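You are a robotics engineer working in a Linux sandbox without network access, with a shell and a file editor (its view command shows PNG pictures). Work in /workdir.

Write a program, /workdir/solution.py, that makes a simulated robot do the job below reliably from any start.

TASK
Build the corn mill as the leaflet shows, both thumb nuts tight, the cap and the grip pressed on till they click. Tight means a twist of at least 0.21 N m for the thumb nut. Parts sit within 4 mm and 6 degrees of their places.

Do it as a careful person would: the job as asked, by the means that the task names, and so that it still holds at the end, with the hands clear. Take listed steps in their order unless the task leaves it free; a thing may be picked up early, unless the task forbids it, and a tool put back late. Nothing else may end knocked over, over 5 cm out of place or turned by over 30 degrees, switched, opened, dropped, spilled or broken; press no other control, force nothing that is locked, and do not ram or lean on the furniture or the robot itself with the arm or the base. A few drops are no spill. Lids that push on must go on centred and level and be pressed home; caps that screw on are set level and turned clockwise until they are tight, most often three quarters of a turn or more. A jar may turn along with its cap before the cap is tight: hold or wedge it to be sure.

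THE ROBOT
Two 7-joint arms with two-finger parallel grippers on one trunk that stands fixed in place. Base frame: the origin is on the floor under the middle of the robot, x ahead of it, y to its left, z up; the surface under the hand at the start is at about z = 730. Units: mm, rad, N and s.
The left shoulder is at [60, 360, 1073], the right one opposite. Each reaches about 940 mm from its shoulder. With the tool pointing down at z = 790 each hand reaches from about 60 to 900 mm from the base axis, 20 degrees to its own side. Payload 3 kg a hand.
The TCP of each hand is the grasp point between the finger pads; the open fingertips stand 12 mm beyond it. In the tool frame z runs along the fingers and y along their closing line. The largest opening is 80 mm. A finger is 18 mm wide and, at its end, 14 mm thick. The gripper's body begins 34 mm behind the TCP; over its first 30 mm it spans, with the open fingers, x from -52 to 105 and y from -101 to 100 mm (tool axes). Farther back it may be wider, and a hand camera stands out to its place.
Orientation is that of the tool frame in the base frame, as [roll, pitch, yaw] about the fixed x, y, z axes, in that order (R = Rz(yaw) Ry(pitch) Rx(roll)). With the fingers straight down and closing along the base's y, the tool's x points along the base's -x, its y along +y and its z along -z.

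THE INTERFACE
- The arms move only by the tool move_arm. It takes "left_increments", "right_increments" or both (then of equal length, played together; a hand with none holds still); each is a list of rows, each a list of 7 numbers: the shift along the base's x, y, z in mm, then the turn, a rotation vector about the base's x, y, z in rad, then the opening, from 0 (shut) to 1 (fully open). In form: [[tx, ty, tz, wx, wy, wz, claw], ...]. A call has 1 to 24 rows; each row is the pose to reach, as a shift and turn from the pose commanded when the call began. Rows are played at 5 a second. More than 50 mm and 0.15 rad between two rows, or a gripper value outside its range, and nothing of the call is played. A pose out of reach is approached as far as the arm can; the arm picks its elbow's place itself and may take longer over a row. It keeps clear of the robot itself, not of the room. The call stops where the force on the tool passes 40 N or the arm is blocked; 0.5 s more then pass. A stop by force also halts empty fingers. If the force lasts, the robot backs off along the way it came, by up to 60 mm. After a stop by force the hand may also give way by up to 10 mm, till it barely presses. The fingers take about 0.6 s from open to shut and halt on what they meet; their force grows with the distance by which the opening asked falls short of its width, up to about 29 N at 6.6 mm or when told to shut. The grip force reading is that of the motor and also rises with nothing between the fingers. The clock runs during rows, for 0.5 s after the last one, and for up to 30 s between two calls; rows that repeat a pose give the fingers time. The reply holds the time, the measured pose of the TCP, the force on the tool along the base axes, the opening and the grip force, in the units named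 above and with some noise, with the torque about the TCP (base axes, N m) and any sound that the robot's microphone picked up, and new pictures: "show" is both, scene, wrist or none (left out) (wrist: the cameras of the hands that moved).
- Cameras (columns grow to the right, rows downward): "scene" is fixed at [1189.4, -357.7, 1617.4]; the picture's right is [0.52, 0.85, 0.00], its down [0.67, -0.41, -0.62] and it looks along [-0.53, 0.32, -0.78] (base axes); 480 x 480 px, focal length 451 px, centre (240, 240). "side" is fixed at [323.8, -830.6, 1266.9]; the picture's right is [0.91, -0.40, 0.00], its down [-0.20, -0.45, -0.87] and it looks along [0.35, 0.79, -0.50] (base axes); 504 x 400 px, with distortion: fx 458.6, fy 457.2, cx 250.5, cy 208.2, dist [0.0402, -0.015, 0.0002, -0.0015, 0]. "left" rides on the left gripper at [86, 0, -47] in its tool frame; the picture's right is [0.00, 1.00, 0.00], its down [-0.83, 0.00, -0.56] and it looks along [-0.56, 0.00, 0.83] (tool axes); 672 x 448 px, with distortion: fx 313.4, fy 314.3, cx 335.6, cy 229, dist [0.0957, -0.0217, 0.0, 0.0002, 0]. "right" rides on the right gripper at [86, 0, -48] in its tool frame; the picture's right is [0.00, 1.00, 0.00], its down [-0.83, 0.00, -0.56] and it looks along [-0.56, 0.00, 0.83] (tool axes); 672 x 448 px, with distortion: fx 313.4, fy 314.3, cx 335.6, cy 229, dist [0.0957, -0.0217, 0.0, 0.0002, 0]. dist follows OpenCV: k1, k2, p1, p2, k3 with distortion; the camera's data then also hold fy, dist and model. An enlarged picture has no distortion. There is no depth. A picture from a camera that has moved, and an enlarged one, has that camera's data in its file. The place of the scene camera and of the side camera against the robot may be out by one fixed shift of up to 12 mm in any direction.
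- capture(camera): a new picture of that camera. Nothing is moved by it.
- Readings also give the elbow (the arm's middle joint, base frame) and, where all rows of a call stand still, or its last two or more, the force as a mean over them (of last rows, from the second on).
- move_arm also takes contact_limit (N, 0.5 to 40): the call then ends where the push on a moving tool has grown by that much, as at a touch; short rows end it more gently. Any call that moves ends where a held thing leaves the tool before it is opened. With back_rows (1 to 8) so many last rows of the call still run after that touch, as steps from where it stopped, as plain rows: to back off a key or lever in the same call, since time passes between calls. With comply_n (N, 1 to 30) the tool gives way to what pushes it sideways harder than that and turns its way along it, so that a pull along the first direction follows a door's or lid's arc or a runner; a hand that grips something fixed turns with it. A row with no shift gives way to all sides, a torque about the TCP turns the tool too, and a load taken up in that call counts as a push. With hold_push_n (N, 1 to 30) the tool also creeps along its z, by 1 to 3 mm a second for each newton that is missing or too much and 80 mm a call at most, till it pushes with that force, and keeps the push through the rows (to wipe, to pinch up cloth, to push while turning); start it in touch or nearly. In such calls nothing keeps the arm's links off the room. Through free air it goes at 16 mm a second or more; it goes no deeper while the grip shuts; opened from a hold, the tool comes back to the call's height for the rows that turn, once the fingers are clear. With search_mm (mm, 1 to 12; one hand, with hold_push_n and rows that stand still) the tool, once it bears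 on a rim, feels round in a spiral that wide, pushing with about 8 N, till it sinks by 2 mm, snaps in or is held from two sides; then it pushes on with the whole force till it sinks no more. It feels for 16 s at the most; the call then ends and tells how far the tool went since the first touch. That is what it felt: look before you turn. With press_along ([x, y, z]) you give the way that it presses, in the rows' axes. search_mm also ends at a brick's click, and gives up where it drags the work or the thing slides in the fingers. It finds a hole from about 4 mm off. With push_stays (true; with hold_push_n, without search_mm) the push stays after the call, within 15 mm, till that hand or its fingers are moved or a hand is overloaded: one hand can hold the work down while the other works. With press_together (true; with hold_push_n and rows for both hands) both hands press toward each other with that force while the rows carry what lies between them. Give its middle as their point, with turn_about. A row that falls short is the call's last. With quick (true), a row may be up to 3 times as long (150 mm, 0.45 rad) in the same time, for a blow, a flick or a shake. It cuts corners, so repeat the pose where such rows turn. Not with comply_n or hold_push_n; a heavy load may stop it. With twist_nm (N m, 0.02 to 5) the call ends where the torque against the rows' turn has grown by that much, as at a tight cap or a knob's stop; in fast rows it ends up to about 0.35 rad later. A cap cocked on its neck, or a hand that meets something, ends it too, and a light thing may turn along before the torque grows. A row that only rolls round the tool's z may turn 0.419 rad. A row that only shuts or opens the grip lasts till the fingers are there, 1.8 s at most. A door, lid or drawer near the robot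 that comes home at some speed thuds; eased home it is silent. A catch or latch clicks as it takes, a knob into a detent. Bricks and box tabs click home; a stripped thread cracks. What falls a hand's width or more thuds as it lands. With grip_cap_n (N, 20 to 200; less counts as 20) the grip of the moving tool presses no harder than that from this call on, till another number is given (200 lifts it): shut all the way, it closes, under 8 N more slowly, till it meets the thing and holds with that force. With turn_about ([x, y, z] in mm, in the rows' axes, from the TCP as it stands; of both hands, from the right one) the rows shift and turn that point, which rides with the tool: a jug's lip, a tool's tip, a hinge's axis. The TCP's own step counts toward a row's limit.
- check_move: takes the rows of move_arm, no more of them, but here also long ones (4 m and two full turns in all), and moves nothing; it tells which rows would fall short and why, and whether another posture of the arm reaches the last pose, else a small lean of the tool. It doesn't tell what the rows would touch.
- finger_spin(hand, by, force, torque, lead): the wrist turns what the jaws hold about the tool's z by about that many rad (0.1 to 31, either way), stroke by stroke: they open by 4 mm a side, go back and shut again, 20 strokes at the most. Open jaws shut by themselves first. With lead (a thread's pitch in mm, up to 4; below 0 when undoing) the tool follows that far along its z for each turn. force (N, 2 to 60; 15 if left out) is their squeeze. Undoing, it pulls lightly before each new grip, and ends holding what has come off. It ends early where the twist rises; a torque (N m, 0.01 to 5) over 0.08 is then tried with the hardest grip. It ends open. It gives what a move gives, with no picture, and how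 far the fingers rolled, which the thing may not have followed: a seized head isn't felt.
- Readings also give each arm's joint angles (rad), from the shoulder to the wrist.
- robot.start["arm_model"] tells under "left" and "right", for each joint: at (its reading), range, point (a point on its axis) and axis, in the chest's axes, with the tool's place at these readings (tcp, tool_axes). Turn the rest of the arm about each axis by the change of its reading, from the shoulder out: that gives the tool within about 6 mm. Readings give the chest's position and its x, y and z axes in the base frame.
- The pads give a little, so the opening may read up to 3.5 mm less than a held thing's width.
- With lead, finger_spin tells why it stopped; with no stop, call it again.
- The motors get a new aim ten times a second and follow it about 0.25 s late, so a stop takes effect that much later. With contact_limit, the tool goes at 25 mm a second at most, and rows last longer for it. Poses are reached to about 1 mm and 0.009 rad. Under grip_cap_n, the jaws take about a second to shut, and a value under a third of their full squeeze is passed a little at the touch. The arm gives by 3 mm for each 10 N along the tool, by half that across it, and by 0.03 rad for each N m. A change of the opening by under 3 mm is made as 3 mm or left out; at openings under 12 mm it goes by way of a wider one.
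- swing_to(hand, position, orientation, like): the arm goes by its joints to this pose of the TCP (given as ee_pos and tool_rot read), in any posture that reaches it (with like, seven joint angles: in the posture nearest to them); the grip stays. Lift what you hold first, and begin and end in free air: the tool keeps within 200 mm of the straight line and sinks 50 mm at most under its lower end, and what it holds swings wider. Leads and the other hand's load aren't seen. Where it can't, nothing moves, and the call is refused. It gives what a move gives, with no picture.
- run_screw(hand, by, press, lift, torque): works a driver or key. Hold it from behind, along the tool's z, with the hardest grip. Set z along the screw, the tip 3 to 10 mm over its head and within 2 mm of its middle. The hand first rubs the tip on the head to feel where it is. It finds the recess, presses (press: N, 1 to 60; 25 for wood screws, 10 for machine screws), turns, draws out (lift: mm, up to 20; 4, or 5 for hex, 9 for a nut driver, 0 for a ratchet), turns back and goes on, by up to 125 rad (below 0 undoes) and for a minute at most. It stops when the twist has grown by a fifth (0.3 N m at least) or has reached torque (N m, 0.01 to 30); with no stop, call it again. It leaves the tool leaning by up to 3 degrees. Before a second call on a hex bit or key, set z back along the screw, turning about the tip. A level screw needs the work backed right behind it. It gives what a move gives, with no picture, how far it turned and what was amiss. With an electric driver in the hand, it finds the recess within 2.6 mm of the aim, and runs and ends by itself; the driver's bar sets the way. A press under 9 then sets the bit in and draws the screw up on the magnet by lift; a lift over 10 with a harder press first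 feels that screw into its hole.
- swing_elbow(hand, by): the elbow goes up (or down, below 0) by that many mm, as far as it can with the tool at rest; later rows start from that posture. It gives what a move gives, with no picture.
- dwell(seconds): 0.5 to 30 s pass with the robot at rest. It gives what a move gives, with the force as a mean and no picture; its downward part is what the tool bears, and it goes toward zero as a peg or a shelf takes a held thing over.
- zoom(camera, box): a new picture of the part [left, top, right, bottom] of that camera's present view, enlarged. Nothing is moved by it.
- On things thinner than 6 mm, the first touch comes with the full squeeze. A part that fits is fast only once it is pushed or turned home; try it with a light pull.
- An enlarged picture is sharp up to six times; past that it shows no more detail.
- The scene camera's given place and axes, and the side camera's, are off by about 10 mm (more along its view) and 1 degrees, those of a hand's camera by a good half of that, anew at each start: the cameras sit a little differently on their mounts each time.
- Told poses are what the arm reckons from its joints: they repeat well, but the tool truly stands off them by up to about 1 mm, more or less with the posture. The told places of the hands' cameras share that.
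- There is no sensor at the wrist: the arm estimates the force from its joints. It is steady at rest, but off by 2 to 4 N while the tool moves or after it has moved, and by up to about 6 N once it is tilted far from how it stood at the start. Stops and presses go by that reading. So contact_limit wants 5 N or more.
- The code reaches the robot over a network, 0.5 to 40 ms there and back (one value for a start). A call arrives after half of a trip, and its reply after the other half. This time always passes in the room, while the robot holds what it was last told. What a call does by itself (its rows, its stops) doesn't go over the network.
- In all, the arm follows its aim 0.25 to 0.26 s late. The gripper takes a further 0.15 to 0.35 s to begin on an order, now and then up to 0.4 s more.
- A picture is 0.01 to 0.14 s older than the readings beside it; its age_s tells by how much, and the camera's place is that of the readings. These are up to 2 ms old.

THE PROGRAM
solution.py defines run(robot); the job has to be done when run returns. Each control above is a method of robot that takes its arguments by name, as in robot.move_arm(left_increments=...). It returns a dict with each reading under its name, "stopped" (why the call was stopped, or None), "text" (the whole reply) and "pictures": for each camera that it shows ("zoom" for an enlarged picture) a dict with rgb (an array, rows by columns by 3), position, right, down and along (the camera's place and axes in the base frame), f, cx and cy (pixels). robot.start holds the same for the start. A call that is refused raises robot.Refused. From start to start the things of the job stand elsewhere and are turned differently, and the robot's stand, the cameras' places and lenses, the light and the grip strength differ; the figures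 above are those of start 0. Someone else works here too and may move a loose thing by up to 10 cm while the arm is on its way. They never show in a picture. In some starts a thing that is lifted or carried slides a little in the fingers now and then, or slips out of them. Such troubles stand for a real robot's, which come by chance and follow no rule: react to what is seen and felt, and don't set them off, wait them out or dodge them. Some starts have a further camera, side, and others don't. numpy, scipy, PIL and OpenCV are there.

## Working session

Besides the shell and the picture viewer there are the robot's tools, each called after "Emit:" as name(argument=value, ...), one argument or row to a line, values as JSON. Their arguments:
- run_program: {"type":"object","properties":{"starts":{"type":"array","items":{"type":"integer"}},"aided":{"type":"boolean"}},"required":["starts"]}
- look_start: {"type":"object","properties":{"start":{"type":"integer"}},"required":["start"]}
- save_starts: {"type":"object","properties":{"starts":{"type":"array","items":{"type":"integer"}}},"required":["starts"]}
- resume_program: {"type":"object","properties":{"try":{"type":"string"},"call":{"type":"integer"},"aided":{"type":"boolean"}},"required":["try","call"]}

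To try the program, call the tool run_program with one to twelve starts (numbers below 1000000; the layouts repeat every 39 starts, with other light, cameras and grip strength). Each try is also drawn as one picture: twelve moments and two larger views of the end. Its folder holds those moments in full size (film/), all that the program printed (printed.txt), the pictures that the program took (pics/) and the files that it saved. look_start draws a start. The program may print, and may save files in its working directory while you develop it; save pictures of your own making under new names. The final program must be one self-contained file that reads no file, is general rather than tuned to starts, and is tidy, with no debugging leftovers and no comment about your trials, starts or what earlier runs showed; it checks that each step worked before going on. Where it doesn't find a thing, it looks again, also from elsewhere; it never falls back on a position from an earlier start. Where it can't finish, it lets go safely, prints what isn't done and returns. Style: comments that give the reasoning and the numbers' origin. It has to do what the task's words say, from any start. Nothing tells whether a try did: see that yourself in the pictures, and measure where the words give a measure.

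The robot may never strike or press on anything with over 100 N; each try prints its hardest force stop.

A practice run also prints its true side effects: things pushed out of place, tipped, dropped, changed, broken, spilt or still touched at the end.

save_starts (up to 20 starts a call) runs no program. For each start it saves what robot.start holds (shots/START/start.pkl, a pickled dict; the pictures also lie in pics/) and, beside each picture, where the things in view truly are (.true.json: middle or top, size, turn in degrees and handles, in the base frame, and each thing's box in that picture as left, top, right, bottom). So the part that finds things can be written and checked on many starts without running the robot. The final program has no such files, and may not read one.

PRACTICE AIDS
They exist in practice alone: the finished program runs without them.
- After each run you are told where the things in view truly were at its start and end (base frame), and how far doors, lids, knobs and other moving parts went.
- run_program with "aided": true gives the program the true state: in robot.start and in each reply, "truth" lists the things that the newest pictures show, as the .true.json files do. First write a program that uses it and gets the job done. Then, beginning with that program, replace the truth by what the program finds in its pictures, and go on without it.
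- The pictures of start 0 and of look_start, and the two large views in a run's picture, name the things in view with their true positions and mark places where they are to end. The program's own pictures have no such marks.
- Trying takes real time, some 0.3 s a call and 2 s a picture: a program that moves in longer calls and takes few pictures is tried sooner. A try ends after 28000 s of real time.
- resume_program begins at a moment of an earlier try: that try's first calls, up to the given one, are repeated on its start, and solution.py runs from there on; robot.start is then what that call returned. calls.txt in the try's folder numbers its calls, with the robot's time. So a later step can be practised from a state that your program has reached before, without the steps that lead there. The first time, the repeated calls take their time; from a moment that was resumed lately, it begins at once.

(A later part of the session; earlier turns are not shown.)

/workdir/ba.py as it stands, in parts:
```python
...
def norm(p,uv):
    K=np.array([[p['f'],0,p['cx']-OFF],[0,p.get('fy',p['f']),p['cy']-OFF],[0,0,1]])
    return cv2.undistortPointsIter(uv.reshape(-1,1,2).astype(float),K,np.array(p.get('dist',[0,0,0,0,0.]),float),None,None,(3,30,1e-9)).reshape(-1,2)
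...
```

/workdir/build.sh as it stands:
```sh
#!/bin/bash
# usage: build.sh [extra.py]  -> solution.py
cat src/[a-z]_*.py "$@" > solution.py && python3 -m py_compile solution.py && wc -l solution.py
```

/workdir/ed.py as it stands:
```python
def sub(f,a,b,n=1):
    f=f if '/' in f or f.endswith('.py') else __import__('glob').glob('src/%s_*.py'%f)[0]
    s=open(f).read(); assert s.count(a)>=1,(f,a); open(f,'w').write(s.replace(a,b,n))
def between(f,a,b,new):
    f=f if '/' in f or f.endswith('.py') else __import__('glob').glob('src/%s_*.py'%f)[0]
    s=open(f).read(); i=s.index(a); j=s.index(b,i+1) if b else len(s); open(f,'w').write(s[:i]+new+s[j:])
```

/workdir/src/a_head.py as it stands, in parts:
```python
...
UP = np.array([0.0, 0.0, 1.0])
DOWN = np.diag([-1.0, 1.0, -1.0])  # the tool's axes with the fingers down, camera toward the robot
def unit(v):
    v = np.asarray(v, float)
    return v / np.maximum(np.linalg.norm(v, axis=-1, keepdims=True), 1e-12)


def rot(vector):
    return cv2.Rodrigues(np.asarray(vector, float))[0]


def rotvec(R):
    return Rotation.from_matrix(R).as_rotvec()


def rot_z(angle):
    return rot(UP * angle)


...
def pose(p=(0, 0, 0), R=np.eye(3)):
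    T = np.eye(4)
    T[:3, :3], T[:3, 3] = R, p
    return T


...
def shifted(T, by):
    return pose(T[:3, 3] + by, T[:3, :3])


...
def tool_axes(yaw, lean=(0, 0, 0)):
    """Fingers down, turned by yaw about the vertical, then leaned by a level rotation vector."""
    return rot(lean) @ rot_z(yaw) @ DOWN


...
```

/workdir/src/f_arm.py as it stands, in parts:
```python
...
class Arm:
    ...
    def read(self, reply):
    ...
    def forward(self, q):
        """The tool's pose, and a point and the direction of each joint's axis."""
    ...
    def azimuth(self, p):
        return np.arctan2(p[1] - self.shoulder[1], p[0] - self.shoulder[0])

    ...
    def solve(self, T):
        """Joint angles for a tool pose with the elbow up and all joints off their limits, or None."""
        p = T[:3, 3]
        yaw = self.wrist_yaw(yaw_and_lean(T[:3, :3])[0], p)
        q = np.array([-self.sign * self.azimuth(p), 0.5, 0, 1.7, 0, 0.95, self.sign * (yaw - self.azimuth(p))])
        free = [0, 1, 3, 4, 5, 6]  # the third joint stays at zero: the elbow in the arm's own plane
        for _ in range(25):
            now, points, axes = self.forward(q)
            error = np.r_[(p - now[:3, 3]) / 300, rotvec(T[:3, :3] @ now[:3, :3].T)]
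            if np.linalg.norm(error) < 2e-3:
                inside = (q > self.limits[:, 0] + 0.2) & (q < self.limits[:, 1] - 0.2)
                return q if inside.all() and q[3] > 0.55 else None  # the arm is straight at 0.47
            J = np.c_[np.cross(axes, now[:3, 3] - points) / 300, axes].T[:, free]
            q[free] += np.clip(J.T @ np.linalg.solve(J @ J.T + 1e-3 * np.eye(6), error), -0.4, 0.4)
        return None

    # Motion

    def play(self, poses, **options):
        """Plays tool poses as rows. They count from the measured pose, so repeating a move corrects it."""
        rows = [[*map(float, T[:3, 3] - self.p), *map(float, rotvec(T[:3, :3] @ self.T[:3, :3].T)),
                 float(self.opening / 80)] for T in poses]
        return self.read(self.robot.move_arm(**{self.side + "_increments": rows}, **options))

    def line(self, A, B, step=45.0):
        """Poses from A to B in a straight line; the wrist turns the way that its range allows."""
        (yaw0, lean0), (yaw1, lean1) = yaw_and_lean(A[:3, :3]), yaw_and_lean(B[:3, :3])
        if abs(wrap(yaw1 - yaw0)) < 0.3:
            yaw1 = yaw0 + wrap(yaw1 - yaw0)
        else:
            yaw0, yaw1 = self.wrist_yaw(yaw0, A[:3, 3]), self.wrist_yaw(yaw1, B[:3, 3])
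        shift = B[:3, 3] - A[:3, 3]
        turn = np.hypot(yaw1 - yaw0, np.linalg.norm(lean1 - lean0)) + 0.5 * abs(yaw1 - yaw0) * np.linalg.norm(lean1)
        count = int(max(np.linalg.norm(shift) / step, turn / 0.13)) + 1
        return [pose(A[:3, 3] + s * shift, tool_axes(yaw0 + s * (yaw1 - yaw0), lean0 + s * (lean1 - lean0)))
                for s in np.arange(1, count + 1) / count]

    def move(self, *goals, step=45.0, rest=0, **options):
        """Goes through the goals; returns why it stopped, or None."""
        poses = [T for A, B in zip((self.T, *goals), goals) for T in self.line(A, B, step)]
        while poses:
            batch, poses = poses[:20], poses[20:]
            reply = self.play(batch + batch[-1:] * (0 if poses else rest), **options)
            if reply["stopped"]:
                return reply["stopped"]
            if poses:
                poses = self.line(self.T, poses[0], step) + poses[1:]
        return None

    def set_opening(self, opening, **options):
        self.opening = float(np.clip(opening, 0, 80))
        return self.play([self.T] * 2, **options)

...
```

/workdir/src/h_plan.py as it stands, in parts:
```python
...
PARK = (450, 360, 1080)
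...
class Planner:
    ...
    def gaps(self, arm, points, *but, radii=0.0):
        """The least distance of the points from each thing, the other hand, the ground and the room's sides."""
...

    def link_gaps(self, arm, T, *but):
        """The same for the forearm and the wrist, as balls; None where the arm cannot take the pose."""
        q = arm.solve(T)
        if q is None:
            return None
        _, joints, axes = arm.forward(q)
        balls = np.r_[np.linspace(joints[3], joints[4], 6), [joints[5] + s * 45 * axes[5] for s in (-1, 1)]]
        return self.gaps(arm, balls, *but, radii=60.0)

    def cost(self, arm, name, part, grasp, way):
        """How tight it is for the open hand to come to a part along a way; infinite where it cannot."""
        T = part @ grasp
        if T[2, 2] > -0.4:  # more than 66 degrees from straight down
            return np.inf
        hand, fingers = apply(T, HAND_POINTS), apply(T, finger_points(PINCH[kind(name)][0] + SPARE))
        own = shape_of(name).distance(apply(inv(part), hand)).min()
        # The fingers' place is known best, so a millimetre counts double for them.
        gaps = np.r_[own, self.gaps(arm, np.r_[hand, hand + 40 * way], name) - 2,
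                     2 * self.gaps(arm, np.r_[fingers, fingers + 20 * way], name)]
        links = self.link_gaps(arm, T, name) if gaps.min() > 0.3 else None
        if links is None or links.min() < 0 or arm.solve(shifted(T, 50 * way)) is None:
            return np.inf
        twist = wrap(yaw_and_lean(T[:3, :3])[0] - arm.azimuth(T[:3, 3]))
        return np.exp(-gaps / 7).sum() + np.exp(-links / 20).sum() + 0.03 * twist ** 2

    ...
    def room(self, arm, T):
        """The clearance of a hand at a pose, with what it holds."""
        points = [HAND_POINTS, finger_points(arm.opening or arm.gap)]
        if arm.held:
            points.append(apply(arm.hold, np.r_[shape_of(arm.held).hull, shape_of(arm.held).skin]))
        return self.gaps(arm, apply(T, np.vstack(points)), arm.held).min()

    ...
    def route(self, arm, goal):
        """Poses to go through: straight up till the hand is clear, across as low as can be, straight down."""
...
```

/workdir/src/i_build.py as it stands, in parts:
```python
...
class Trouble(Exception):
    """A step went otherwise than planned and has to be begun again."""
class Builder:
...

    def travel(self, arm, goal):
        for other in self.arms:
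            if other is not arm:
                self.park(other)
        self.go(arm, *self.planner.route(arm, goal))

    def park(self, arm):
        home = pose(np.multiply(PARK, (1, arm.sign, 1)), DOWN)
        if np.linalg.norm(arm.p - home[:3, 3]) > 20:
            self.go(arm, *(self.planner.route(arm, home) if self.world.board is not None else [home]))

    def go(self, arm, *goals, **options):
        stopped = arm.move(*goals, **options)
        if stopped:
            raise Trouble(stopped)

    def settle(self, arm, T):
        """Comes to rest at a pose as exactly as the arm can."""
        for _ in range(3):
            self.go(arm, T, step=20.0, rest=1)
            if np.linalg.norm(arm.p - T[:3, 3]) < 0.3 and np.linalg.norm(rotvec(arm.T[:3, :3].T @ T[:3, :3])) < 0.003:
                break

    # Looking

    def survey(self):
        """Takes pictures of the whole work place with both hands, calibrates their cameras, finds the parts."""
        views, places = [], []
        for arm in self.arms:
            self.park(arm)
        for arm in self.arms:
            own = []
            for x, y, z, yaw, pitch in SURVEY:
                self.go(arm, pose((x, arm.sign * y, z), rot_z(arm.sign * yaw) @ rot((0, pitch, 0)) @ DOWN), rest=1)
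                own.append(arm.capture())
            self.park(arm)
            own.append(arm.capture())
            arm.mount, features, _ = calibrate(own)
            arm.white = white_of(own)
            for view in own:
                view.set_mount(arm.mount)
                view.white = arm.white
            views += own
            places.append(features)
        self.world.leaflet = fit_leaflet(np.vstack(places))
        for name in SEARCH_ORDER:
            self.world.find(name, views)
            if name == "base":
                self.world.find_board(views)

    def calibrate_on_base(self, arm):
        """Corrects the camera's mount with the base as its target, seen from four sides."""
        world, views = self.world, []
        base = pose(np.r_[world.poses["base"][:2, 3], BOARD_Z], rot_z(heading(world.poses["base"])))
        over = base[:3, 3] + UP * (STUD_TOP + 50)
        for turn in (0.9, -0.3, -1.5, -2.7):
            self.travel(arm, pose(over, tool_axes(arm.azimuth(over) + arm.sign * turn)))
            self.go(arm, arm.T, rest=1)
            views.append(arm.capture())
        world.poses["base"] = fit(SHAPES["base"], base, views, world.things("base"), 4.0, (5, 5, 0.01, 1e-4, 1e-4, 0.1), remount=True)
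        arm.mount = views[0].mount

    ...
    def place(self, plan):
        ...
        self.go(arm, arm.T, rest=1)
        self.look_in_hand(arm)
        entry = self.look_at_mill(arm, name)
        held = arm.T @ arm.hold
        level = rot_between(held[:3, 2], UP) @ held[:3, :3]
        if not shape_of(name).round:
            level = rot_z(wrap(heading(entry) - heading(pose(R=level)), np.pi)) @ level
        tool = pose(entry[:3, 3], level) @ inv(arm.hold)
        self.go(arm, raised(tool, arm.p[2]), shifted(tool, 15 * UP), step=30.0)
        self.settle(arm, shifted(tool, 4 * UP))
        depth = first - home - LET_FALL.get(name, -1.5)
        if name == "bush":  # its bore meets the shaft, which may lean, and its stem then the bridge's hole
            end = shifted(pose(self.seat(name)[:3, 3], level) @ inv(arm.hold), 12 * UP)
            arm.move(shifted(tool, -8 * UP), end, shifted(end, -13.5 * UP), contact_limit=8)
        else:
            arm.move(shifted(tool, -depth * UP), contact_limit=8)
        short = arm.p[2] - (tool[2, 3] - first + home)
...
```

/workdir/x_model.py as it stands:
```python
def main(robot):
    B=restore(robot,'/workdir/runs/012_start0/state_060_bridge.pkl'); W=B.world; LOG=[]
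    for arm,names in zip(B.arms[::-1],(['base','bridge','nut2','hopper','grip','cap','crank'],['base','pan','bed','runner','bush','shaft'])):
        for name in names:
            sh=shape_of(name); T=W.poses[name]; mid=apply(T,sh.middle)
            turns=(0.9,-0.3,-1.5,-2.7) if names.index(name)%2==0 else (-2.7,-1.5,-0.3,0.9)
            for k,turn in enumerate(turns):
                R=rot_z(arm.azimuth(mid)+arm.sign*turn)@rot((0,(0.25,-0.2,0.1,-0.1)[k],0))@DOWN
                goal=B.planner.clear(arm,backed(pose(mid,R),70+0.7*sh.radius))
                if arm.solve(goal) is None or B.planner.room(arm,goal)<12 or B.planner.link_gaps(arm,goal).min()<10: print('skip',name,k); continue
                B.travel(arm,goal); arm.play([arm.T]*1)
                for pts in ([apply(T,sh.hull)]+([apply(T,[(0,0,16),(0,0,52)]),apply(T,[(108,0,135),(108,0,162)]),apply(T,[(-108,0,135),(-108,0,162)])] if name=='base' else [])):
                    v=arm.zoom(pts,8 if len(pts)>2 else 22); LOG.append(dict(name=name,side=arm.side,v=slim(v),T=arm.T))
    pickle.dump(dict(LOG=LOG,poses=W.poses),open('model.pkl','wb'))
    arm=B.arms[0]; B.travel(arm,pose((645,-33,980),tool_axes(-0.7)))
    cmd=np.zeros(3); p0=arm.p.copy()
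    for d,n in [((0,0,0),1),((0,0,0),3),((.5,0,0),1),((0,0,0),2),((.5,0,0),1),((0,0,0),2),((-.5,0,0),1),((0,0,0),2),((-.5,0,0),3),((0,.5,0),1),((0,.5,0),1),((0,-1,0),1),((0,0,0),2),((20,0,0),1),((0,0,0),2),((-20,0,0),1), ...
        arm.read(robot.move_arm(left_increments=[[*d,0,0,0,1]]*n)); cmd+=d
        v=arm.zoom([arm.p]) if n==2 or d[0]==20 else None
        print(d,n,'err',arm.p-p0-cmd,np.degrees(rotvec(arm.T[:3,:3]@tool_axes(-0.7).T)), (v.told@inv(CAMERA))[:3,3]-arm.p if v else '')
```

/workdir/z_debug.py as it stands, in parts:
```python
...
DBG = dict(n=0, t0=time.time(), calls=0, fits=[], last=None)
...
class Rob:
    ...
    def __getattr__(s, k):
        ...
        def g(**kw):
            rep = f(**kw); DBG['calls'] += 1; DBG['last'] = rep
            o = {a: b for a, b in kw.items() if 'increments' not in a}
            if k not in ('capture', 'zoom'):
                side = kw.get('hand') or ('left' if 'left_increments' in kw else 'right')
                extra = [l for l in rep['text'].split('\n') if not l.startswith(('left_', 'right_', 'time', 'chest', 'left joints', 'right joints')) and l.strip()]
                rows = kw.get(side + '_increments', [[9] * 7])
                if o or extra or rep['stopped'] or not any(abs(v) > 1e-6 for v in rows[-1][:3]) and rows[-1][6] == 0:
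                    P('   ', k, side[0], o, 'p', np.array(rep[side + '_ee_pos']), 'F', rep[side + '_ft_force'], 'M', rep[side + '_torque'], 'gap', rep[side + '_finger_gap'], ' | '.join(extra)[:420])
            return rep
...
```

Emit:
run_program(
  starts=[0],
)

```text
start 0: the program ran to its end; ended at 104 s after 74 calls; force stops 0; side effects: none; picture: runs/014_start0/film.png
truly, at the start (base frame, mm): mill base middle [645.0, -33.0, 823.0], turned -91.0 degrees; masa pan middle [567.0, 204.0, 759.0], turned -102.0 degrees; bed stone middle [768.0, 186.0, 763.0], turned -91.0 degrees; runner stone middle [791.0, 342.0, 763.0], turned -35.0 degrees; corn hopper middle [534.0, -269.0, 767.0], turned 23.0 degrees; feed shaft middle [639.0, 352.0, 812.0], turned -91.0 degrees; mill bridge middle [780.0, -34.0, 755.0], turned -91.0 degrees; red nylon bush middle [526.0, 384.0, 751.0], turned -42.0 degrees; mill crank middle [633.0, -465.0, 762.0], turned 112.0 degrees; thumb nut middle [672.0, -206.0, 750.0], turned -45.0 degrees; thumb nut middle [507.0, -111.0, 750.0], turned -36.0 degrees; black shaft cap middle [797.0, -204.0, 751.0], turned -105.0 degrees; wooden grip middle [660.0, -264.0, 763.0], turned -100.0 degrees; cream prep board middle [665.0, -33.0, 749.0], turned -91.0 degrees
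truly, at the end (base frame, mm): mill base middle [645.0, -33.0, 823.0], turned -91.0 degrees; masa pan middle [567.0, 204.0, 759.0], turned -102.0 degrees; bed stone middle [768.0, 186.0, 763.0], turned -91.0 degrees; runner stone middle [791.0, 342.0, 763.0], turned -35.0 degrees; corn hopper middle [534.0, -269.0, 767.0], turned 23.0 degrees; feed shaft middle [639.0, 352.0, 812.0], turned -91.0 degrees; mill bridge middle [780.0, -34.0, 755.0], turned -91.0 degrees; red nylon bush middle [526.0, 384.0, 751.0], turned -42.0 degrees; mill crank middle [633.0, -465.0, 762.0], turned 112.0 degrees; thumb nut middle [672.0, -206.0, 750.0], turned -45.0 degrees; thumb nut middle [507.0, -111.0, 750.0], turned -36.0 degrees; black shaft cap middle [797.0, -204.0, 751.0], turned -105.0 degrees; wooden grip middle [660.0, -264.0, 763.0], turned -100.0 degrees; cream prep board middle [665.0, -33.0, 749.0], turned -91.0 degrees; mill leaflet middle [995.0, -19.0, 863.0], turned -80.0 degrees
truly, parts that move: dial turns from 0 (shut) to 355 (open) degrees: 0 at the start, 0 to 0 on the way, 0 at the end
43.] 
(650, -200, 1000) -1.5 -0.6 0 q [-0.84  0.55  1.08  1.93  0.15  0.94 -1.68] elbow [ 247. -459. 1322.] model [ 231. -340. 1350.] 
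(650, -200, 1000) -1.5 0 0.4 q [-0.32  0.64  0.76  1.48 -0.34  1.58 -1.28] elbow [ 303. -381. 1291.] model [ 279. -302. 1308.] 
(650, -200, 1000) -1.5 0 -0.4 q [-0.56  0.2   0.82  2.22 -0.4   0.41 -1.2 ] elbow [ 192. -372. 1371.] model [ 179. -328. 1375.] 
(650, -200, 1000) -1.5 0 0 q [-0.52  0.38  0.86  1.91 -0.34  1.01 -1.27] elbow [ 236. -389. 1346.] model [ 215. -318. 1357.] 
(420, -20, 960) 0 0 0 q [-0.25  0.    1.01  2.38 -0.01  0.76  0.01] elbow [ 121. -303. 1389.] model [ 121. -303. 1389.] 
(420, -20, 960) -2.3 0 0 q [-0.2   0.01  0.96  2.38 -0.01  0.76 -2.3 ] elbow [ 122. -304. 1389.] model [ 121. -303. 1389.] 
(420, -20, 960) 1.3 0 0 q [-0.11  0.    0.87  2.38 -0.    0.76  1.3 ] elbow [ 121. -303. 1389.] model [ 120. -303. 1389.] 
(450, -360, 1080) 0 0 0 q [-0.22 -0.5   0.2   2.54  0.11  1.11 -0.1 ] elbow [ -15. -326. 1389.] model [ -17. -360. 1390.] 
[645.7 -32.6 980. ]
(0, 0, 0) 1 err [-0.1  0.  -0.3] [ 0.21 -0.2  -0.2 ] 
(0, 0, 0) 3 err [-0.1  0.  -0.2] [ 0.21 -0.2  -0.2 ] 
(0.5, 0, 0) 1 err [-0.6  0.  -0.2] [ 0.21 -0.2  -0.2 ] 
(0, 0, 0) 2 err [-0.6  0.  -0.2] [ 0.21 -0.2  -0.2 ] [ 0.58  0.17 -0.63]
(0.5, 0, 0) 1 err [-0.5 -0.7 -0.2] [ 0.21 -0.2  -0.2 ] 
(0, 0, 0) 2 err [-0.5 -0.7 -0.2] [ 0.21 -0.2  -0.2 ] [ 0.75  0.41 -0.73]
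(-0.5, 0, 0) 1 err [-0.6 -0.1 -0.2] [ 0.21 -0.2  -0.2 ] 
(0, 0, 0) 2 err [-0.6 -0.2 -0.3] [ 0.21 -0.2  -0.2 ] [ 0.44  0.41 -0.64]
(-0.5, 0, 0) 3 err [-0.1 -0.2 -0.3] [ 0.21 -0.2  -0.2 ] 
(0, 0.5, 0) 1 err [-0.1 -0.7 -0.3] [ 0.21 -0.2  -0.2 ] 
(0, 0.5, 0) 1 err [-0.6  0.2 -0.1] [ 0.21 -0.2  -0.2 ] 
(0, -1, 0) 1 err [-0.3 -0.1 -0.1] [ 0.21 -0.2  -0.2 ] 
(0, 0, 0) 2 err [-0.3  0.  -0.1] [ 0.21 -0.2  -0.2 ] [ 0.64  0.31 -0.84]
(20, 0, 0) 1 err [ 0.  -0.4  0.7] [ 0.25 -0.16 -0.19] [ 0.52  0.51 -0.57]
(0, 0, 0) 2 err [ 0.1 -0.3 -0.3] [ 0.21 -0.2  -0.2 ] [ 0.45  0.38 -0.67]
(-20, 0, 0) 1 err [-0.4 -0.1 -0.7] [ 0.17 -0.23 -0.31] 
(0, 0, 0) 2 err [-0.4  0.2 -0.4] [ 0.16 -0.24 -0.2 ] [ 0.54  0.01 -0.85]
(0, 0, -20) 1 err [-0.4  0.4  0.3] [ 0.16 -0.24 -0.2 ] 
(0, 0, 0) 2 err [-0.2  0.   0. ] [ 0.16 -0.24 -0.2 ] [ 0.24  0.39 -0.77]
(0, 20, 20) 1 err [-0.7  0.6 -0.5] [ 0.08 -0.15 -0.2 ] 
(0, 0, 0) 2 err [-0.4  0.3 -0.4] [ 0.16 -0.24 -0.2 ] [ 0.66 -0.03 -0.77]
(0, -20, 0) 3 err [-0.6  0.   0.3] [ 0.16 -0.24 -0.2 ] 
(0, 0, 0) 2 err [-0.6  0.   0.1] [ 0.16 -0.24 -0.2 ] [ 0.63  0.2  -0.97]
[ 74  96s] end
```

```bash
cd /workdir && cat runs/014_start0/printed.txt
```

```text
[[-2.86234, 2.86234], [-1.72788, 1.72788], [-2.86234, 2.86234], [0.10472, 3.03687], [-2.86234, 2.86234], [-0.57596, 3.12414], [-3.64774, 2.07694]]
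(600, -200, 980) 0 0 0 q [ 0.15  0.15  0.15  2.12 -0.03  0.87  0.02] elbow [ 186. -329. 1373.] model [ 184. -323. 1373.] 
(600, -200, 980) -1 0 0 q [ 0.07  0.15  0.22  2.13 -0.04  0.87 -0.97] elbow [ 187. -333. 1373.] model [ 184. -323. 1373.] 
(600, -200, 980) -1.6 0 0 q [ 0.03  0.15  0.26  2.12 -0.05  0.87 -1.57] elbow [ 187. -335. 1373.] model [ 184. -323. 1373.] 
(600, -200, 980) -2.0 0 0 q [ 0.01  0.16  0.29  2.13 -0.07  0.86 -1.96] elbow [ 187. -336. 1373.] model [ 184. -323. 1373.] 
(600, -200, 980) -2.4 0 0 q [-0.02  0.16  0.32  2.12 -0.07  0.87 -2.35] elbow [ 189. -337. 1372.] model [ 184. -323. 1373.] 
(600, -200, 980) -2.8 0 0 q [-0.05  0.16  0.35  2.12 -0.07  0.87 -2.75] elbow [ 188. -339. 1373.] model [ 184. -323. 1373.] 
(600, -200, 980) -3.2 0 0 q [-0.08  0.16  0.38  2.12 -0.08  0.87 -3.15] elbow [ 189. -340. 1372.] model [ 184. -323. 1373.] 
(600, -200, 980) -2.4 0 0 q [-0.02  0.16  0.32  2.12 -0.07  0.87 -2.35] elbow [ 188. -337. 1372.] model [ 184. -323. 1373.] 
(600, -200, 980) -1.6 0 0 q [ 0.04  0.16  0.26  2.12 -0.06  0.87 -1.56] elbow [ 187. -334. 1373.] model [ 184. -323. 1373.] 
(600, -200, 980) -0.8 0 0 q [ 0.09  0.15  0.2   2.12 -0.04  0.87 -0.76] elbow [ 187. -332. 1373.] model [ 184. -323. 1373.] 
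(600, -200, 980) 0 0 0 q [ 0.14  0.15  0.15  2.12 -0.03  0.87  0.02] elbow [ 186. -329. 1373.] model [ 184. -323. 1373.] 
(600, -200, 980) 0.6 0 0 q [ 0.19  0.15  0.1   2.13 -0.03  0.86  0.62] elbow [ 185. -328. 1373.] model [ 184. -323. 1373.] 
(600, -200, 980) 1.0 0 0 q [ 0.21  0.15  0.08  2.12 -0.01  0.87  1.  ] elbow [ 186. -326. 1373.] model [ 184. -323. 1373.] 
(600, -200, 980) 1.4 0 0 q [ 0.24  0.15  0.05  2.12 -0.01  0.87  1.41] elbow [ 184. -325. 1373.] model [ 184. -323. 1373.] 
(600, -200, 980) 1.8 0 0 q [ 0.27  0.15  0.02  2.12 -0.01  0.87  1.8 ] elbow [ 184. -324. 1373.] model [ 184. -323. 1373.] 
(600, -200, 980) 1.0 0 0 q [ 0.21  0.15  0.08  2.12 -0.02  0.87  1.01] elbow [ 185. -326. 1373.] model [ 184. -323. 1373.] 
(600, -200, 980) 0 0 0 q [ 0.14  0.15  0.15  2.12 -0.03  0.87  0.02] elbow [ 186. -329. 1373.] model [ 184. -323. 1373.] 
(645, 33, 980) 0 0 0 q [ 0.39  0.58  0.26  1.49 -0.16  1.09  0.09] elbow [ 275. -249. 1293.] model [ 259. -227. 1295.] 
(645, 33, 980) -2.7 0 0 q [ 0.07  0.68  0.69  1.48 -0.46  1.14 -2.46] elbow [ 304. -290. 1278.] model [ 259. -227. 1295.] 
(645, 33, 980) -2.7 -0.1 0 q [ 0.09  0.74  0.69  1.37 -0.41  1.28 -2.48] elbow [ 315. -284. 1263.] model [ 271. -221. 1280.] 
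(567, -204, 980) -2.7 0.25 0 q [-0.37 -0.01  0.68  2.41 -0.2   0.53 -2.53] elbow [ 135. -333. 1390.] model [ 135. -336. 1390.] 
(567, -204, 980) -2.7 0 0 q [-0.37  0.08  0.68  2.24 -0.07  0.84 -2.64] elbow [ 162. -344. 1383.] model [ 158. -330. 1383.] 
(567, -204, 980) -1.5 0 0 q [-0.3   0.08  0.6   2.24 -0.06  0.83 -1.46] elbow [ 162. -342. 1383.] model [ 158. -330. 1383.] 
(567, -204, 980) 0 0 0 q [-0.21  0.07  0.51  2.24 -0.05  0.83  0.04] elbow [ 161. -340. 1383.] model [ 158. -330. 1383.] 
(650, -200, 1000) 0 0.6 0 q [-0.05  0.74  0.48  1.19 -0.24  1.87  0.15] elbow [ 330. -335. 1256.] model [ 316. -291. 1263.] 
(650, -200, 1000) 0 -0.6 0 q [-0.2   0.15  0.41  2.34 -0.4   0.07  0.32] elbow [ 185. -351. 1375.] model [ 178. -328. 1376.] 
(650, -200, 1000) 0 0 0.4 q [-0.54  0.39  0.77  1.9   0.17  0.99 -0.16] elbow [ 239. -400. 1343.] model [ 226. -332. 1353.] 
(650, -200, 1000) 0 0 -0.4 q [-0.12  0.33  0.54  1.87 -0.64  1.13  0.46] elbow [ 233. -339. 1349.] model [ 217. -300. 1353.] 
(650, -200, 1000) 0 0 0 q [-0.31  0.31  0.62  1.92 -0.22  0.98  0.14] elbow [ 228. -363. 1353.] model [ 215. -318. 1357.] 
(650, -200, 1000) -1.5 0.6 0 q [-0.15  0.43  0.67  1.79 -0.85  1.35 -0.92] elbow [ 256. -339. 1333.] model [ 228. -285. 1343.] 
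(650, -200, 1000) -1.5 -0.6 0 q [-0.84  0.55  1.08  1.93  0.15  0.94 -1.68] elbow [ 247. -459. 1322.] model [ 231. -340. 1350.] 
(650, -200, 1000) -1.5 0 0.4 q [-0.32  0.64  0.76  1.48 -0.34  1.58 -1.28] elbow [ 303. -381. 1291.] model [ 279. -302. 1308.] 
(650, -200, 1000) -1.5 0 -0.4 q [-0.56  0.2   0.82  2.22 -0.4   0.41 -1.2 ] elbow [ 192. -372. 1371.] model [ 179. -328. 1375.] 
(650, -200, 1000) -1.5 0 0 q [-0.52  0.38  0.86  1.91 -0.34  1.01 -1.27] elbow [ 236. -389. 1346.] model [ 215. -318. 1357.] 
(420, -20, 960) 0 0 0 q [-0.25  0.    1.01  2.38 -0.01  0.76  0.01] elbow [ 121. -303. 1389.] model [ 121. -303. 1389.] 
(420, -20, 960) -2.3 0 0 q [-0.2   0.01  0.96  2.38 -0.01  0.76 -2.3 ] elbow [ 122. -304. 1389.] model [ 121. -303. 1389.] 
(420, -20, 960) 1.3 0 0 q [-0.11  0.    0.87  2.38 -0.    0.76  1.3 ] elbow [ 121. -303. 1389.] model [ 120. -303. 1389.] 
(450, -360, 1080) 0 0 0 q [-0.22 -0.5   0.2   2.54  0.11  1.11 -0.1 ] elbow [ -15. -326. 1389.] model [ -17. -360. 1390.] 
[645.7 -32.6 980. ]
(0, 0, 0) 1 err [-0.1  0.  -0.3] [ 0.21 -0.2  -0.2 ] 
(0, 0, 0) 3 err [-0.1  0.  -0.2] [ 0.21 -0.2  -0.2 ] 
(0.5, 0, 0) 1 err [-0.6  0.  -0.2] [ 0.21 -0.2  -0.2 ] 
(0, 0, 0) 2 err [-0.6  0.  -0.2] [ 0.21 -0.2  -0.2 ] [ 0.58  0.17 -0.63]
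(0.5, 0, 0) 1 err [-0.5 -0.7 -0.2] [ 0.21 -0.2  -0.2 ] 
(0, 0, 0) 2 err [-0.5 -0.7 -0.2] [ 0.21 -0.2  -0.2 ] [ 0.75  0.41 -0.73]
(-0.5, 0, 0) 1 err [-0.6 -0.1 -0.2] [ 0.21 -0.2  -0.2 ] 
(0, 0, 0) 2 err [-0.6 -0.2 -0.3] [ 0.21 -0.2  -0.2 ] [ 0.44  0.41 -0.64]
(-0.5, 0, 0) 3 err [-0.1 -0.2 -0.3] [ 0.21 -0.2  -0.2 ] 
(0, 0.5, 0) 1 err [-0.1 -0.7 -0.3] [ 0.21 -0.2  -0.2 ] 
(0, 0.5, 0) 1 err [-0.6  0.2 -0.1] [ 0.21 -0.2  -0.2 ] 
(0, -1, 0) 1 err [-0.3 -0.1 -0.1] [ 0.21 -0.2  -0.2 ] 
(0, 0, 0) 2 err [-0.3  0.  -0.1] [ 0.21 -0.2  -0.2 ] [ 0.64  0.31 -0.84]
(20, 0, 0) 1 err [ 0.  -0.4  0.7] [ 0.25 -0.16 -0.19] [ 0.52  0.51 -0.57]
(0, 0, 0) 2 err [ 0.1 -0.3 -0.3] [ 0.21 -0.2  -0.2 ] [ 0.45  0.38 -0.67]
(-20, 0, 0) 1 err [-0.4 -0.1 -0.7] [ 0.17 -0.23 -0.31] 
(0, 0, 0) 2 err [-0.4  0.2 -0.4] [ 0.16 -0.24 -0.2 ] [ 0.54  0.01 -0.85]
(0, 0, -20) 1 err [-0.4  0.4  0.3] [ 0.16 -0.24 -0.2 ] 
(0, 0, 0) 2 err [-0.2  0.   0. ] [ 0.16 -0.24 -0.2 ] [ 0.24  0.39 -0.77]
(0, 20, 20) 1 err [-0.7  0.6 -0.5] [ 0.08 -0.15 -0.2 ] 
(0, 0, 0) 2 err [-0.4  0.3 -0.4] [ 0.16 -0.24 -0.2 ] [ 0.66 -0.03 -0.77]
(0, -20, 0) 3 err [-0.6  0.   0.3] [ 0.16 -0.24 -0.2 ] 
(0, 0, 0) 2 err [-0.6  0.   0.1] [ 0.16 -0.24 -0.2 ] [ 0.63  0.2  -0.97]
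[ 74  96s] end
```

```bash
cd /workdir
cat > x_elbow.py <<'E'
def predict(arm,poses):
    q=arm.q.copy(); T0=arm.T; F0=arm.forward(q)[0]; out=[]
    for T in poses:
        G=pose(T[:3,3]-T0[:3,3]+F0[:3,3],T[:3,:3]@T0[:3,:3].T@F0[:3,:3])
        for _ in range(2):
            now,points,axes=arm.forward(q)
            e=np.r_[(G[:3,3]-now[:3,3])/300,rotvec(G[:3,:3]@now[:3,:3].T)]
            J=np.c_[np.cross(axes,now[:3,3]-points)/300,axes].T
            q=q+J.T@np.linalg.solve(J@J.T+1e-4*np.eye(6),e)
        out.append(q)
    return out
def main(robot):
    R=Arm(robot,'right')
    def show(tag,t0): print(tag,'q',R.q,'elbow',np.array(DBG['last']['right_elbow']).round(),R.p,'%.1fs'%(DBG['last']['time']-t0))
    def go(p,turn,pitch=0,roll=0):
        T=pose(p,rot_z(R.azimuth(p)+R.sign*turn)@rot((roll,pitch,0))@DOWN); pq=predict(R,R.line(R.T,T))[-1]; t0=DBG['last']['time'] if DBG['last'] else 0; R.move(T)
        show(str((p,turn,pitch,roll))+' pred '+str(pq),t0)
    def elbow(by):
        t0=DBG['last']['time']; R.read(robot.swing_elbow(hand='right',by=by)); show('swing_elbow',t0)
    def swing(T=None):
        T=R.T if T is None else T; t0=DBG['last']['time']
        R.read(robot.swing_to(hand='right',position=T[:3,3].tolist(),orientation=Rotation.from_matrix(T[:3,:3]).as_euler('xyz').tolist(),like=R.solve(T).tolist())); show('swing_to',t0)
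    go((645,33,1000),0.9); go((645,33,1000),-2.7); elbow(60); go((645,33,1000),0.9); go((645,33,1000),-2.7); go((567,-204,1000),-2.7); elbow(60); swing()
    go((650,-200,1000),-1.5,-0.6); go((650,-200,1000),-1.5,0,0.4);  go((750,-400,1000),0); swing(); go((645,33,1000),-2.7); swing()
    swing(pose((450,-360,1080),DOWN)); swing(pose((645,33,1000),tool_axes(2.5))); swing(pose((500,-300,950),tool_axes(0)))
E
./build.sh z_debug.py x_elbow.py
```

```text
1408 solution.py
```

Emit:
run_program(
  starts=[0],
)

```text
start 0: the program ran to its end; ended at 57 s after 21 calls; force stops 0; side effects: none; picture: runs/015_start0/film.png
truly, at the start (base frame, mm): mill base middle [645.0, -33.0, 823.0], turned -91.0 degrees; masa pan middle [567.0, 204.0, 759.0], turned -102.0 degrees; bed stone middle [768.0, 186.0, 763.0], turned -91.0 degrees; runner stone middle [791.0, 342.0, 763.0], turned -35.0 degrees; corn hopper middle [534.0, -269.0, 767.0], turned 23.0 degrees; feed shaft middle [639.0, 352.0, 812.0], turned -91.0 degrees; mill bridge middle [780.0, -34.0, 755.0], turned -91.0 degrees; red nylon bush middle [526.0, 384.0, 751.0], turned -42.0 degrees; mill crank middle [633.0, -465.0, 762.0], turned 112.0 degrees; thumb nut middle [672.0, -206.0, 750.0], turned -45.0 degrees; thumb nut middle [507.0, -111.0, 750.0], turned -36.0 degrees; black shaft cap middle [797.0, -204.0, 751.0], turned -105.0 degrees; wooden grip middle [660.0, -264.0, 763.0], turned -100.0 degrees; cream prep board middle [665.0, -33.0, 749.0], turned -91.0 degrees
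truly, at the end (base frame, mm): mill base middle [645.0, -33.0, 823.0], turned -91.0 degrees; masa pan middle [567.0, 204.0, 759.0], turned -102.0 degrees; bed stone middle [768.0, 186.0, 763.0], turned -91.0 degrees; runner stone middle [791.0, 342.0, 763.0], turned -35.0 degrees; corn hopper middle [534.0, -269.0, 767.0], turned 23.0 degrees; feed shaft middle [639.0, 352.0, 812.0], turned -91.0 degrees; mill bridge middle [780.0, -34.0, 755.0], turned -91.0 degrees; red nylon bush middle [526.0, 384.0, 751.0], turned -42.0 degrees; mill crank middle [633.0, -465.0, 762.0], turned 112.0 degrees; thumb nut middle [672.0, -206.0, 750.0], turned -45.0 degrees; thumb nut middle [507.0, -111.0, 750.0], turned -36.0 degrees; black shaft cap middle [797.0, -204.0, 751.0], turned -105.0 degrees; wooden grip middle [660.0, -264.0, 763.0], turned -100.0 degrees; cream prep board middle [665.0, -33.0, 749.0], turned -91.0 degrees; dial middle [590.0, -710.0, 948.0], turned to 0.0 degrees (shut 0.0, open 355.0); kitchen timer middle [590.0, -710.0, 917.0], turned -100.0 degrees
truly, parts that move: dial turns from 0 (shut) to 355 (open) degrees: 0 at the start, 0 to 0 on the way, 0 at the end
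ight', 'position': [749.9, -399.5, 999.4], 'orientation': [3.138, -0.0009999999999998899, 3.082], 'like': [-0.05769535981921709, 0.502579541421505, 0.0, 1.5471817429724861, 0.0040356972130138925, 1.0928347078348613, -0.00013237714933419132]} p [ 749.7 -399.2  999.5] F [-0.6, -1.4, -0.7] M [0.09, -0.1, -0.03] gap 80.1 
swing_to q [-0.06  0.5  -0.    1.55  0.    1.09 -0.  ] elbow [ 284. -373. 1310.] [ 749.7 -399.2  999.5] 1.1s
((645, 33, 1000), -2.7, 0, 0) pred [ 0.11  0.64  0.63  1.46 -0.39  1.17 -2.49] q [ 0.12  0.64  0.62  1.45 -0.39  1.18 -2.48] elbow [ 295. -283. 1286.] [ 644.4   33.3 1000.7] 6.3s
[ 18  37s]     swing_to r {'hand': 'right', 'position': [644.4, 33.3, 1000.7], 'orientation': [3.137, 0.0040000000000000036, 0.1469999999999998], 'like': [0.5934487365685402, 0.550404464862651, 0.0, 1.4660490407586386, -0.002676876752276635, 1.1307108938069772, -2.6941801627533604]} p [ 644.4   33.4 1001. ] F [-1.7, -0.7, 0.2] M [-0.13, -0.27, -0.04] gap 80.1 
swing_to q [ 0.56  0.55  0.04  1.46 -0.03  1.13 -2.68] elbow [ 258. -232. 1299.] [ 644.4   33.4 1001. ] 1.7s
[ 19  40s]     swing_to r {'hand': 'right', 'position': [450.0, -360.0, 1080.0], 'orientation': [3.141592653589793, 0.0, 3.141592653589793], 'like': [0.0003863850006039279, -0.4927202970356377, 0.0, 2.5417552537155252, -6.538859217605823e-05, 1.0925756281788046, 0.0002584492908772745]} p [ 450.  -360.  1080.4] F [-0.1, -0.8, -0.4] M [-0.19, -0.05, -0.03] gap 80.1 
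swing_to q [-0.02 -0.5   0.02  2.54  0.01  1.09 -0.01] elbow [ -18. -357. 1390.] [ 450.  -360.  1080.4] 4.3s
[ 20  42s]     swing_to r {'hand': 'right', 'position': [645.0, 33.0, 1000.0], 'orientation': [3.141592653589793, 0.0, -0.6415926535897933], 'like': [0.5920002057825181, 0.5487347336049236, 0.0, 1.4718449783277665, -6.661536525169598e-06, 1.1209957991888957, -1.908169568773239]} p [645.3  33.  999.6] F [-0.5, -0.7, -0.4] M [-0.04, -0.05, 0.0] gap 80.1 
swing_to q [ 0.57  0.55  0.03  1.47 -0.02  1.12 -1.9 ] elbow [ 257. -231. 1299.] [645.3  33.  999.6] 3.3s
[ 21  45s]     swing_to r {'hand': 'right', 'position': [500.0, -300.0, 950.0], 'orientation': [3.141592653589793, 0.0, 3.141592653589793], 'like': [0.13586163756755873, -0.11742869382412197, 0.0, 2.5557743631235135, -8.112345276713065e-05, 0.7032891099936688, 0.13572974219755152]} p [ 500.  -300.2  950.3] F [0.8, 1.0, 0.2] M [-0.09, 0.08, -0.01] gap 80.1 
swing_to q [ 0.21 -0.12 -0.08  2.56 -0.02  0.7   0.15] elbow [ 105. -357. 1397.] [ 500.  -300.2  950.3] 3.5s
[ 21  45s] end
```

```bash
cd /workdir && cut -c1-260 runs/015_start0/printed.txt | head -14
```

```text
((645, 33, 1000), 0.9, 0, 0) pred [ 0.46  0.56  0.17  1.47 -0.1   1.12  0.95] q [ 0.46  0.55  0.17  1.47 -0.09  1.13  0.95] elbow [ 265. -243. 1299.] [ 645.2   32.5 1001.4] 2.7s
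((645, 33, 1000), -2.7, 0, 0) pred [ 0.04  0.68  0.74  1.45 -0.47  1.2  -2.45] q [ 0.05  0.67  0.72  1.46 -0.46  1.18 -2.46] elbow [ 301. -293. 1283.] [644.6  32.9 999.7] 7.5s
[  4   8s]     swing_elbow r {'hand': 'right', 'by': 60} p [ 644.6   33.2 1000.2] F [-1.7, 0.7, 0.9] M [-0.19, -0.12, 0.04] gap 80.1 right hand out of reach, approached as far as the arm can: row 1
swing_elbow q [ 0.34  0.57  0.33  1.47 -0.2   1.13 -2.59] elbow [ 274. -257. 1297.] [ 644.6   33.2 1000.2] 1.3s
((645, 33, 1000), 0.9, 0, 0) pred [ 0.77  0.56 -0.23  1.47  0.14  1.13  0.82] q [ 0.77  0.56 -0.23  1.47  0.13  1.13  0.83] elbow [ 243. -209. 1298.] [645.5  33.2 999.8] 6.7s
((645, 33, 1000), -2.7, 0, 0) pred [ 0.33  0.57  0.34  1.47 -0.2   1.13 -2.59] q [ 0.32  0.57  0.35  1.47 -0.2   1.13 -2.59] elbow [ 276. -259. 1296.] [645.1  32.7 999.6] 6.7s
((567, -204, 1000), -2.7, 0, 0) pred [ 0.03  0.03  0.27  2.22 -0.01  0.89 -2.69] q [ 0.03  0.03  0.27  2.23 -0.01  0.87 -2.69] elbow [ 147. -335. 1387.] [ 567.  -204.2 1000.4] 1.7s
[ 10  22s]     swing_elbow r {'hand': 'right', 'by': 60} p [ 567.1 -203.8 1000.3] F [-0.6, 0.4, 0.9] M [-0.25, -0.11, 0.01] gap 80.1 right hand out of reach, approached as far as the arm can: row 1
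swing_elbow q [ 0.03  0.03  0.27  2.23 -0.01  0.88 -2.69] elbow [ 148. -335. 1386.] [ 567.1 -203.8 1000.3] 0.9s
[ 11  23s]     swing_to r {'hand': 'right', 'position': [567.1, -203.8, 1000.3], 'orientation': [3.141, -0.006999999999999673, -0.14500000000000002], 'like': [0.30035183754290323, 0.03077407642899145, 0.0, 2.2265325857472247, -0.004663820114295724, 0.878271118
swing_to q [ 0.03  0.03  0.27  2.23 -0.01  0.88 -2.69] elbow [ 148. -335. 1386.] [ 567.2 -203.8 1000.4] 1.1s
((650, -200, 1000), -1.5, -0.6, 0) pred [-0.07  0.3   0.2   1.9   0.62  1.08 -1.98] q [-0.07  0.3   0.2   1.9   0.62  1.08 -1.97] elbow [ 232. -355. 1350.] [ 649.6 -200.1 1000.5] 3.3s
((650, -200, 1000), -1.5, 0, 0.4) pred [ 0.17  0.52  0.11  1.48 -0.02  1.55 -1.48] q [ 0.17  0.52  0.11  1.48 -0.02  1.55 -1.49] elbow [ 283. -313. 1307.] [ 650.7 -200.6 1000.2] 1.9s
((750, -400, 1000), 0, 0, 0) pred [ 0.13  0.52 -0.24  1.54  0.13  1.1  -0.08] q [ 0.12  0.51 -0.22  1.54  0.13  1.1  -0.07] elbow [ 286. -351. 1309.] [ 749.9 -399.5  999.4] 3.5s
```

```bash
cd /workdir && python3 - <<'E'
from ed import *
between('f','''        free = [0, 1, 3, 4, 5, 6]''','''    # Motion''','''        for _ in range(25):
            # The third joint stays at zero, which keeps the elbow in the arm's own plane.
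            q, error = self.approach(q, T, [0, 1, 3, 4, 5, 6])
            if error < 2e-3:
                inside = (q > self.limits[:, 0] + 0.2) & (q < self.limits[:, 1] - 0.2)
                return q if inside.all() and q[3] > 0.55 else None  # the arm is straight at 0.47
        return None

    def approach(self, q, T, free):
        """The least change of the free joints that brings the tool nearer to T, and how far off it was."""
        now, points, axes = self.forward(q)
        error = np.r_[(T[:3, 3] - now[:3, 3]) / 300, rotvec(T[:3, :3] @ now[:3, :3].T)]
        J = np.c_[np.cross(axes, now[:3, 3] - points) / 300, axes].T[:, free]
        q = q.copy()
        q[free] += np.clip(J.T @ np.linalg.solve(J @ J.T + 3e-4 * np.eye(6), error), -0.4, 0.4)
        return q, np.linalg.norm(error)

    def postures(self, poses):
        """The joint angles that the arm will have along a path. It always takes the least joint
        motion, so its elbow drifts sideways when the wrist turns."""
        q = self.q
        for T in poses:
            for _ in range(2):
                q, _ = self.approach(q, T, list(range(7)))
            yield q

    def elbow_offset(self, q):
        """How far the elbow is out of the vertical plane through the shoulder and the wrist."""
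        joints = self.forward(q)[1] - self.shoulder
        return abs(joints[3] @ unit(np.cross(UP, joints[4])))

''')
between('f','''    def move(self''','''    def set_opening''','''    def path(self, *goals, step=45.0):
        return [T for A, B in zip((self.T, *goals), goals) if not np.allclose(A, B, atol=1e-3)
                for T in self.line(A, B, step)] or [goals[-1]]

    def move(self, *goals, step=45.0, rest=0, **options):
        """Goes through the goals and rests there for so many rows; returns why it stopped, or None."""
        poses = self.path(*goals, step=step)
        while poses:
            batch, poses = poses[:21], poses[21:]
            reply = self.play(batch + batch[-1:] * (0 if poses else rest), **options)
            if reply["stopped"]:
                return reply["stopped"]
            if poses:
                poses = self.line(self.T, poses[0], step) + poses[1:]
        return None

    def raise_elbow(self):
        self.read(self.robot.swing_elbow(hand=self.side, by=150))

    def straighten(self):
        """Undoes all drift of the posture. The tool strays a little on the way, so it needs room."""
        angles = Rotation.from_matrix(self.T[:3, :3]).as_euler("xyz")
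        self.read(self.robot.swing_to(hand=self.side, position=self.p.tolist(), orientation=angles.tolist(),
                                      like=self.solve(self.T).tolist()))

''')
sub('f','return self.play([self.T] * 2, **options)','return self.play([self.T], **options)')
between('h','''    def link_gaps(self''','''    def cost(''','''    def link_gaps(self, arm, q, *but):
        """The same for the elbow, the forearm and the wrist, as balls."""
        _, joints, axes = arm.forward(q)
        balls = np.r_[np.linspace(joints[3], joints[4], 6), [joints[5] + s * 45 * axes[5] for s in (-1, 1)]]
        return self.gaps(arm, balls, *but, radii=np.r_[90, 75, 65, 60, 60, 60, 60, 60])

''')
sub('h','''        links = self.link_gaps(arm, T, name) if gaps.min() > 0.3 else None
        if links is None or links.min() < 0 or arm.solve(shifted(T, 50 * way)) is None:
            return np.inf
''','''        q = arm.solve(T) if gaps.min() > 0.3 else None
        if q is None or arm.solve(shifted(T, 50 * way)) is None:
            return np.inf
        links = self.link_gaps(arm, q, name)
        if links.min() < 5:
            return np.inf
''')
between('i','''    def travel(self''','''    # Looking''','''    def travel(self, arm, goal):
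        """Takes a hand to a pose by a free way, with the other one parked, and lets it come to rest."""
        for other in self.arms:
            if other is not arm:
                self.park(other)
        self.follow(arm, *self.planner.route(arm, goal))

    def follow(self, arm, *goals):
        """Goes through the goals, halting to raise the elbow before it strays or the arm nears the wall."""
        def strays(q):
            near = self.world.board is not None and self.planner.link_gaps(arm, q, arm.held).min() < 10
            return arm.elbow_offset(q) > (35 if near else 70)

        poses = arm.path(*goals)
        while poses:
            count = next((k for k, q in enumerate(arm.postures(poses)) if k > 1 and strays(q)), len(poses))
            self.go(arm, *poses[:count], rest=int(count == len(poses)))
            poses = poses[count:]
            if poses:
                arm.raise_elbow()

    def park(self, arm):
        home = pose(np.multiply(PARK, (1, arm.sign, 1)), DOWN)
        if np.linalg.norm(arm.p - home[:3, 3]) > 20:
            self.follow(arm, *(self.planner.route(arm, home) if self.world.board is not None else [home]))
            if abs(arm.q[2]) > 0.25:
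                arm.straighten()

    def go(self, arm, *goals, **options):
        stopped = arm.move(*goals, **options)
        if stopped:
            raise Trouble(stopped)

    def settle(self, arm, T):
        """Corrects the pose if it is off by more than the half millimetre by which the joints stick."""
        if np.linalg.norm(arm.p - T[:3, 3]) > 0.8 or np.linalg.norm(rotvec(arm.T[:3, :3].T @ T[:3, :3])) > 0.005:
            self.go(arm, T, rest=1)

''')
s=open('src/i_build.py').read()
s=s.replace("            self.go(arm, arm.T, rest=1)\n","").replace("        self.go(arm, arm.T, rest=1)\n","")
s=s.replace('''self.go(arm, pose((x, arm.sign * y, z), rot_z(arm.sign * yaw) @ rot((0, pitch, 0)) @ DOWN), rest=1)''','''self.follow(arm, pose((x, arm.sign * y, z), rot_z(arm.sign * yaw) @ rot((0, pitch, 0)) @ DOWN))''')
s=s.replace('''shifted(tool, 15 * UP), step=30.0)''','''shifted(tool, 15 * UP), shifted(tool, 4 * UP), step=30.0, rest=1)''')
open('src/i_build.py','w').write(s)
sub('x_model.py','B.planner.link_gaps(arm,goal).min()<10','B.planner.link_gaps(arm,arm.solve(goal)).min()<20')
sub('x_model.py','B.travel(arm,goal); arm.play([arm.T]*1)','B.travel(arm,goal); print(name,k,arm.q,arm.elbow_offset(arm.q).round(),np.array(DBG["last"][arm.side+"_elbow"]))')
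between('x_model.py',"    pickle.dump(dict(LOG",None,"            pickle.dump(dict(LOG=LOG,poses=W.poses),open('model.pkl','wb'))\n")
sub('z_debug.py',"o = {a: b for a, b in kw.items() if 'increments' not in a}","o = {a: b for a, b in kw.items() if 'increments' not in a and a not in ('position', 'orientation', 'like')}")
E
./build.sh z_debug.py x_model.py
```

```text
1441 solution.py
```

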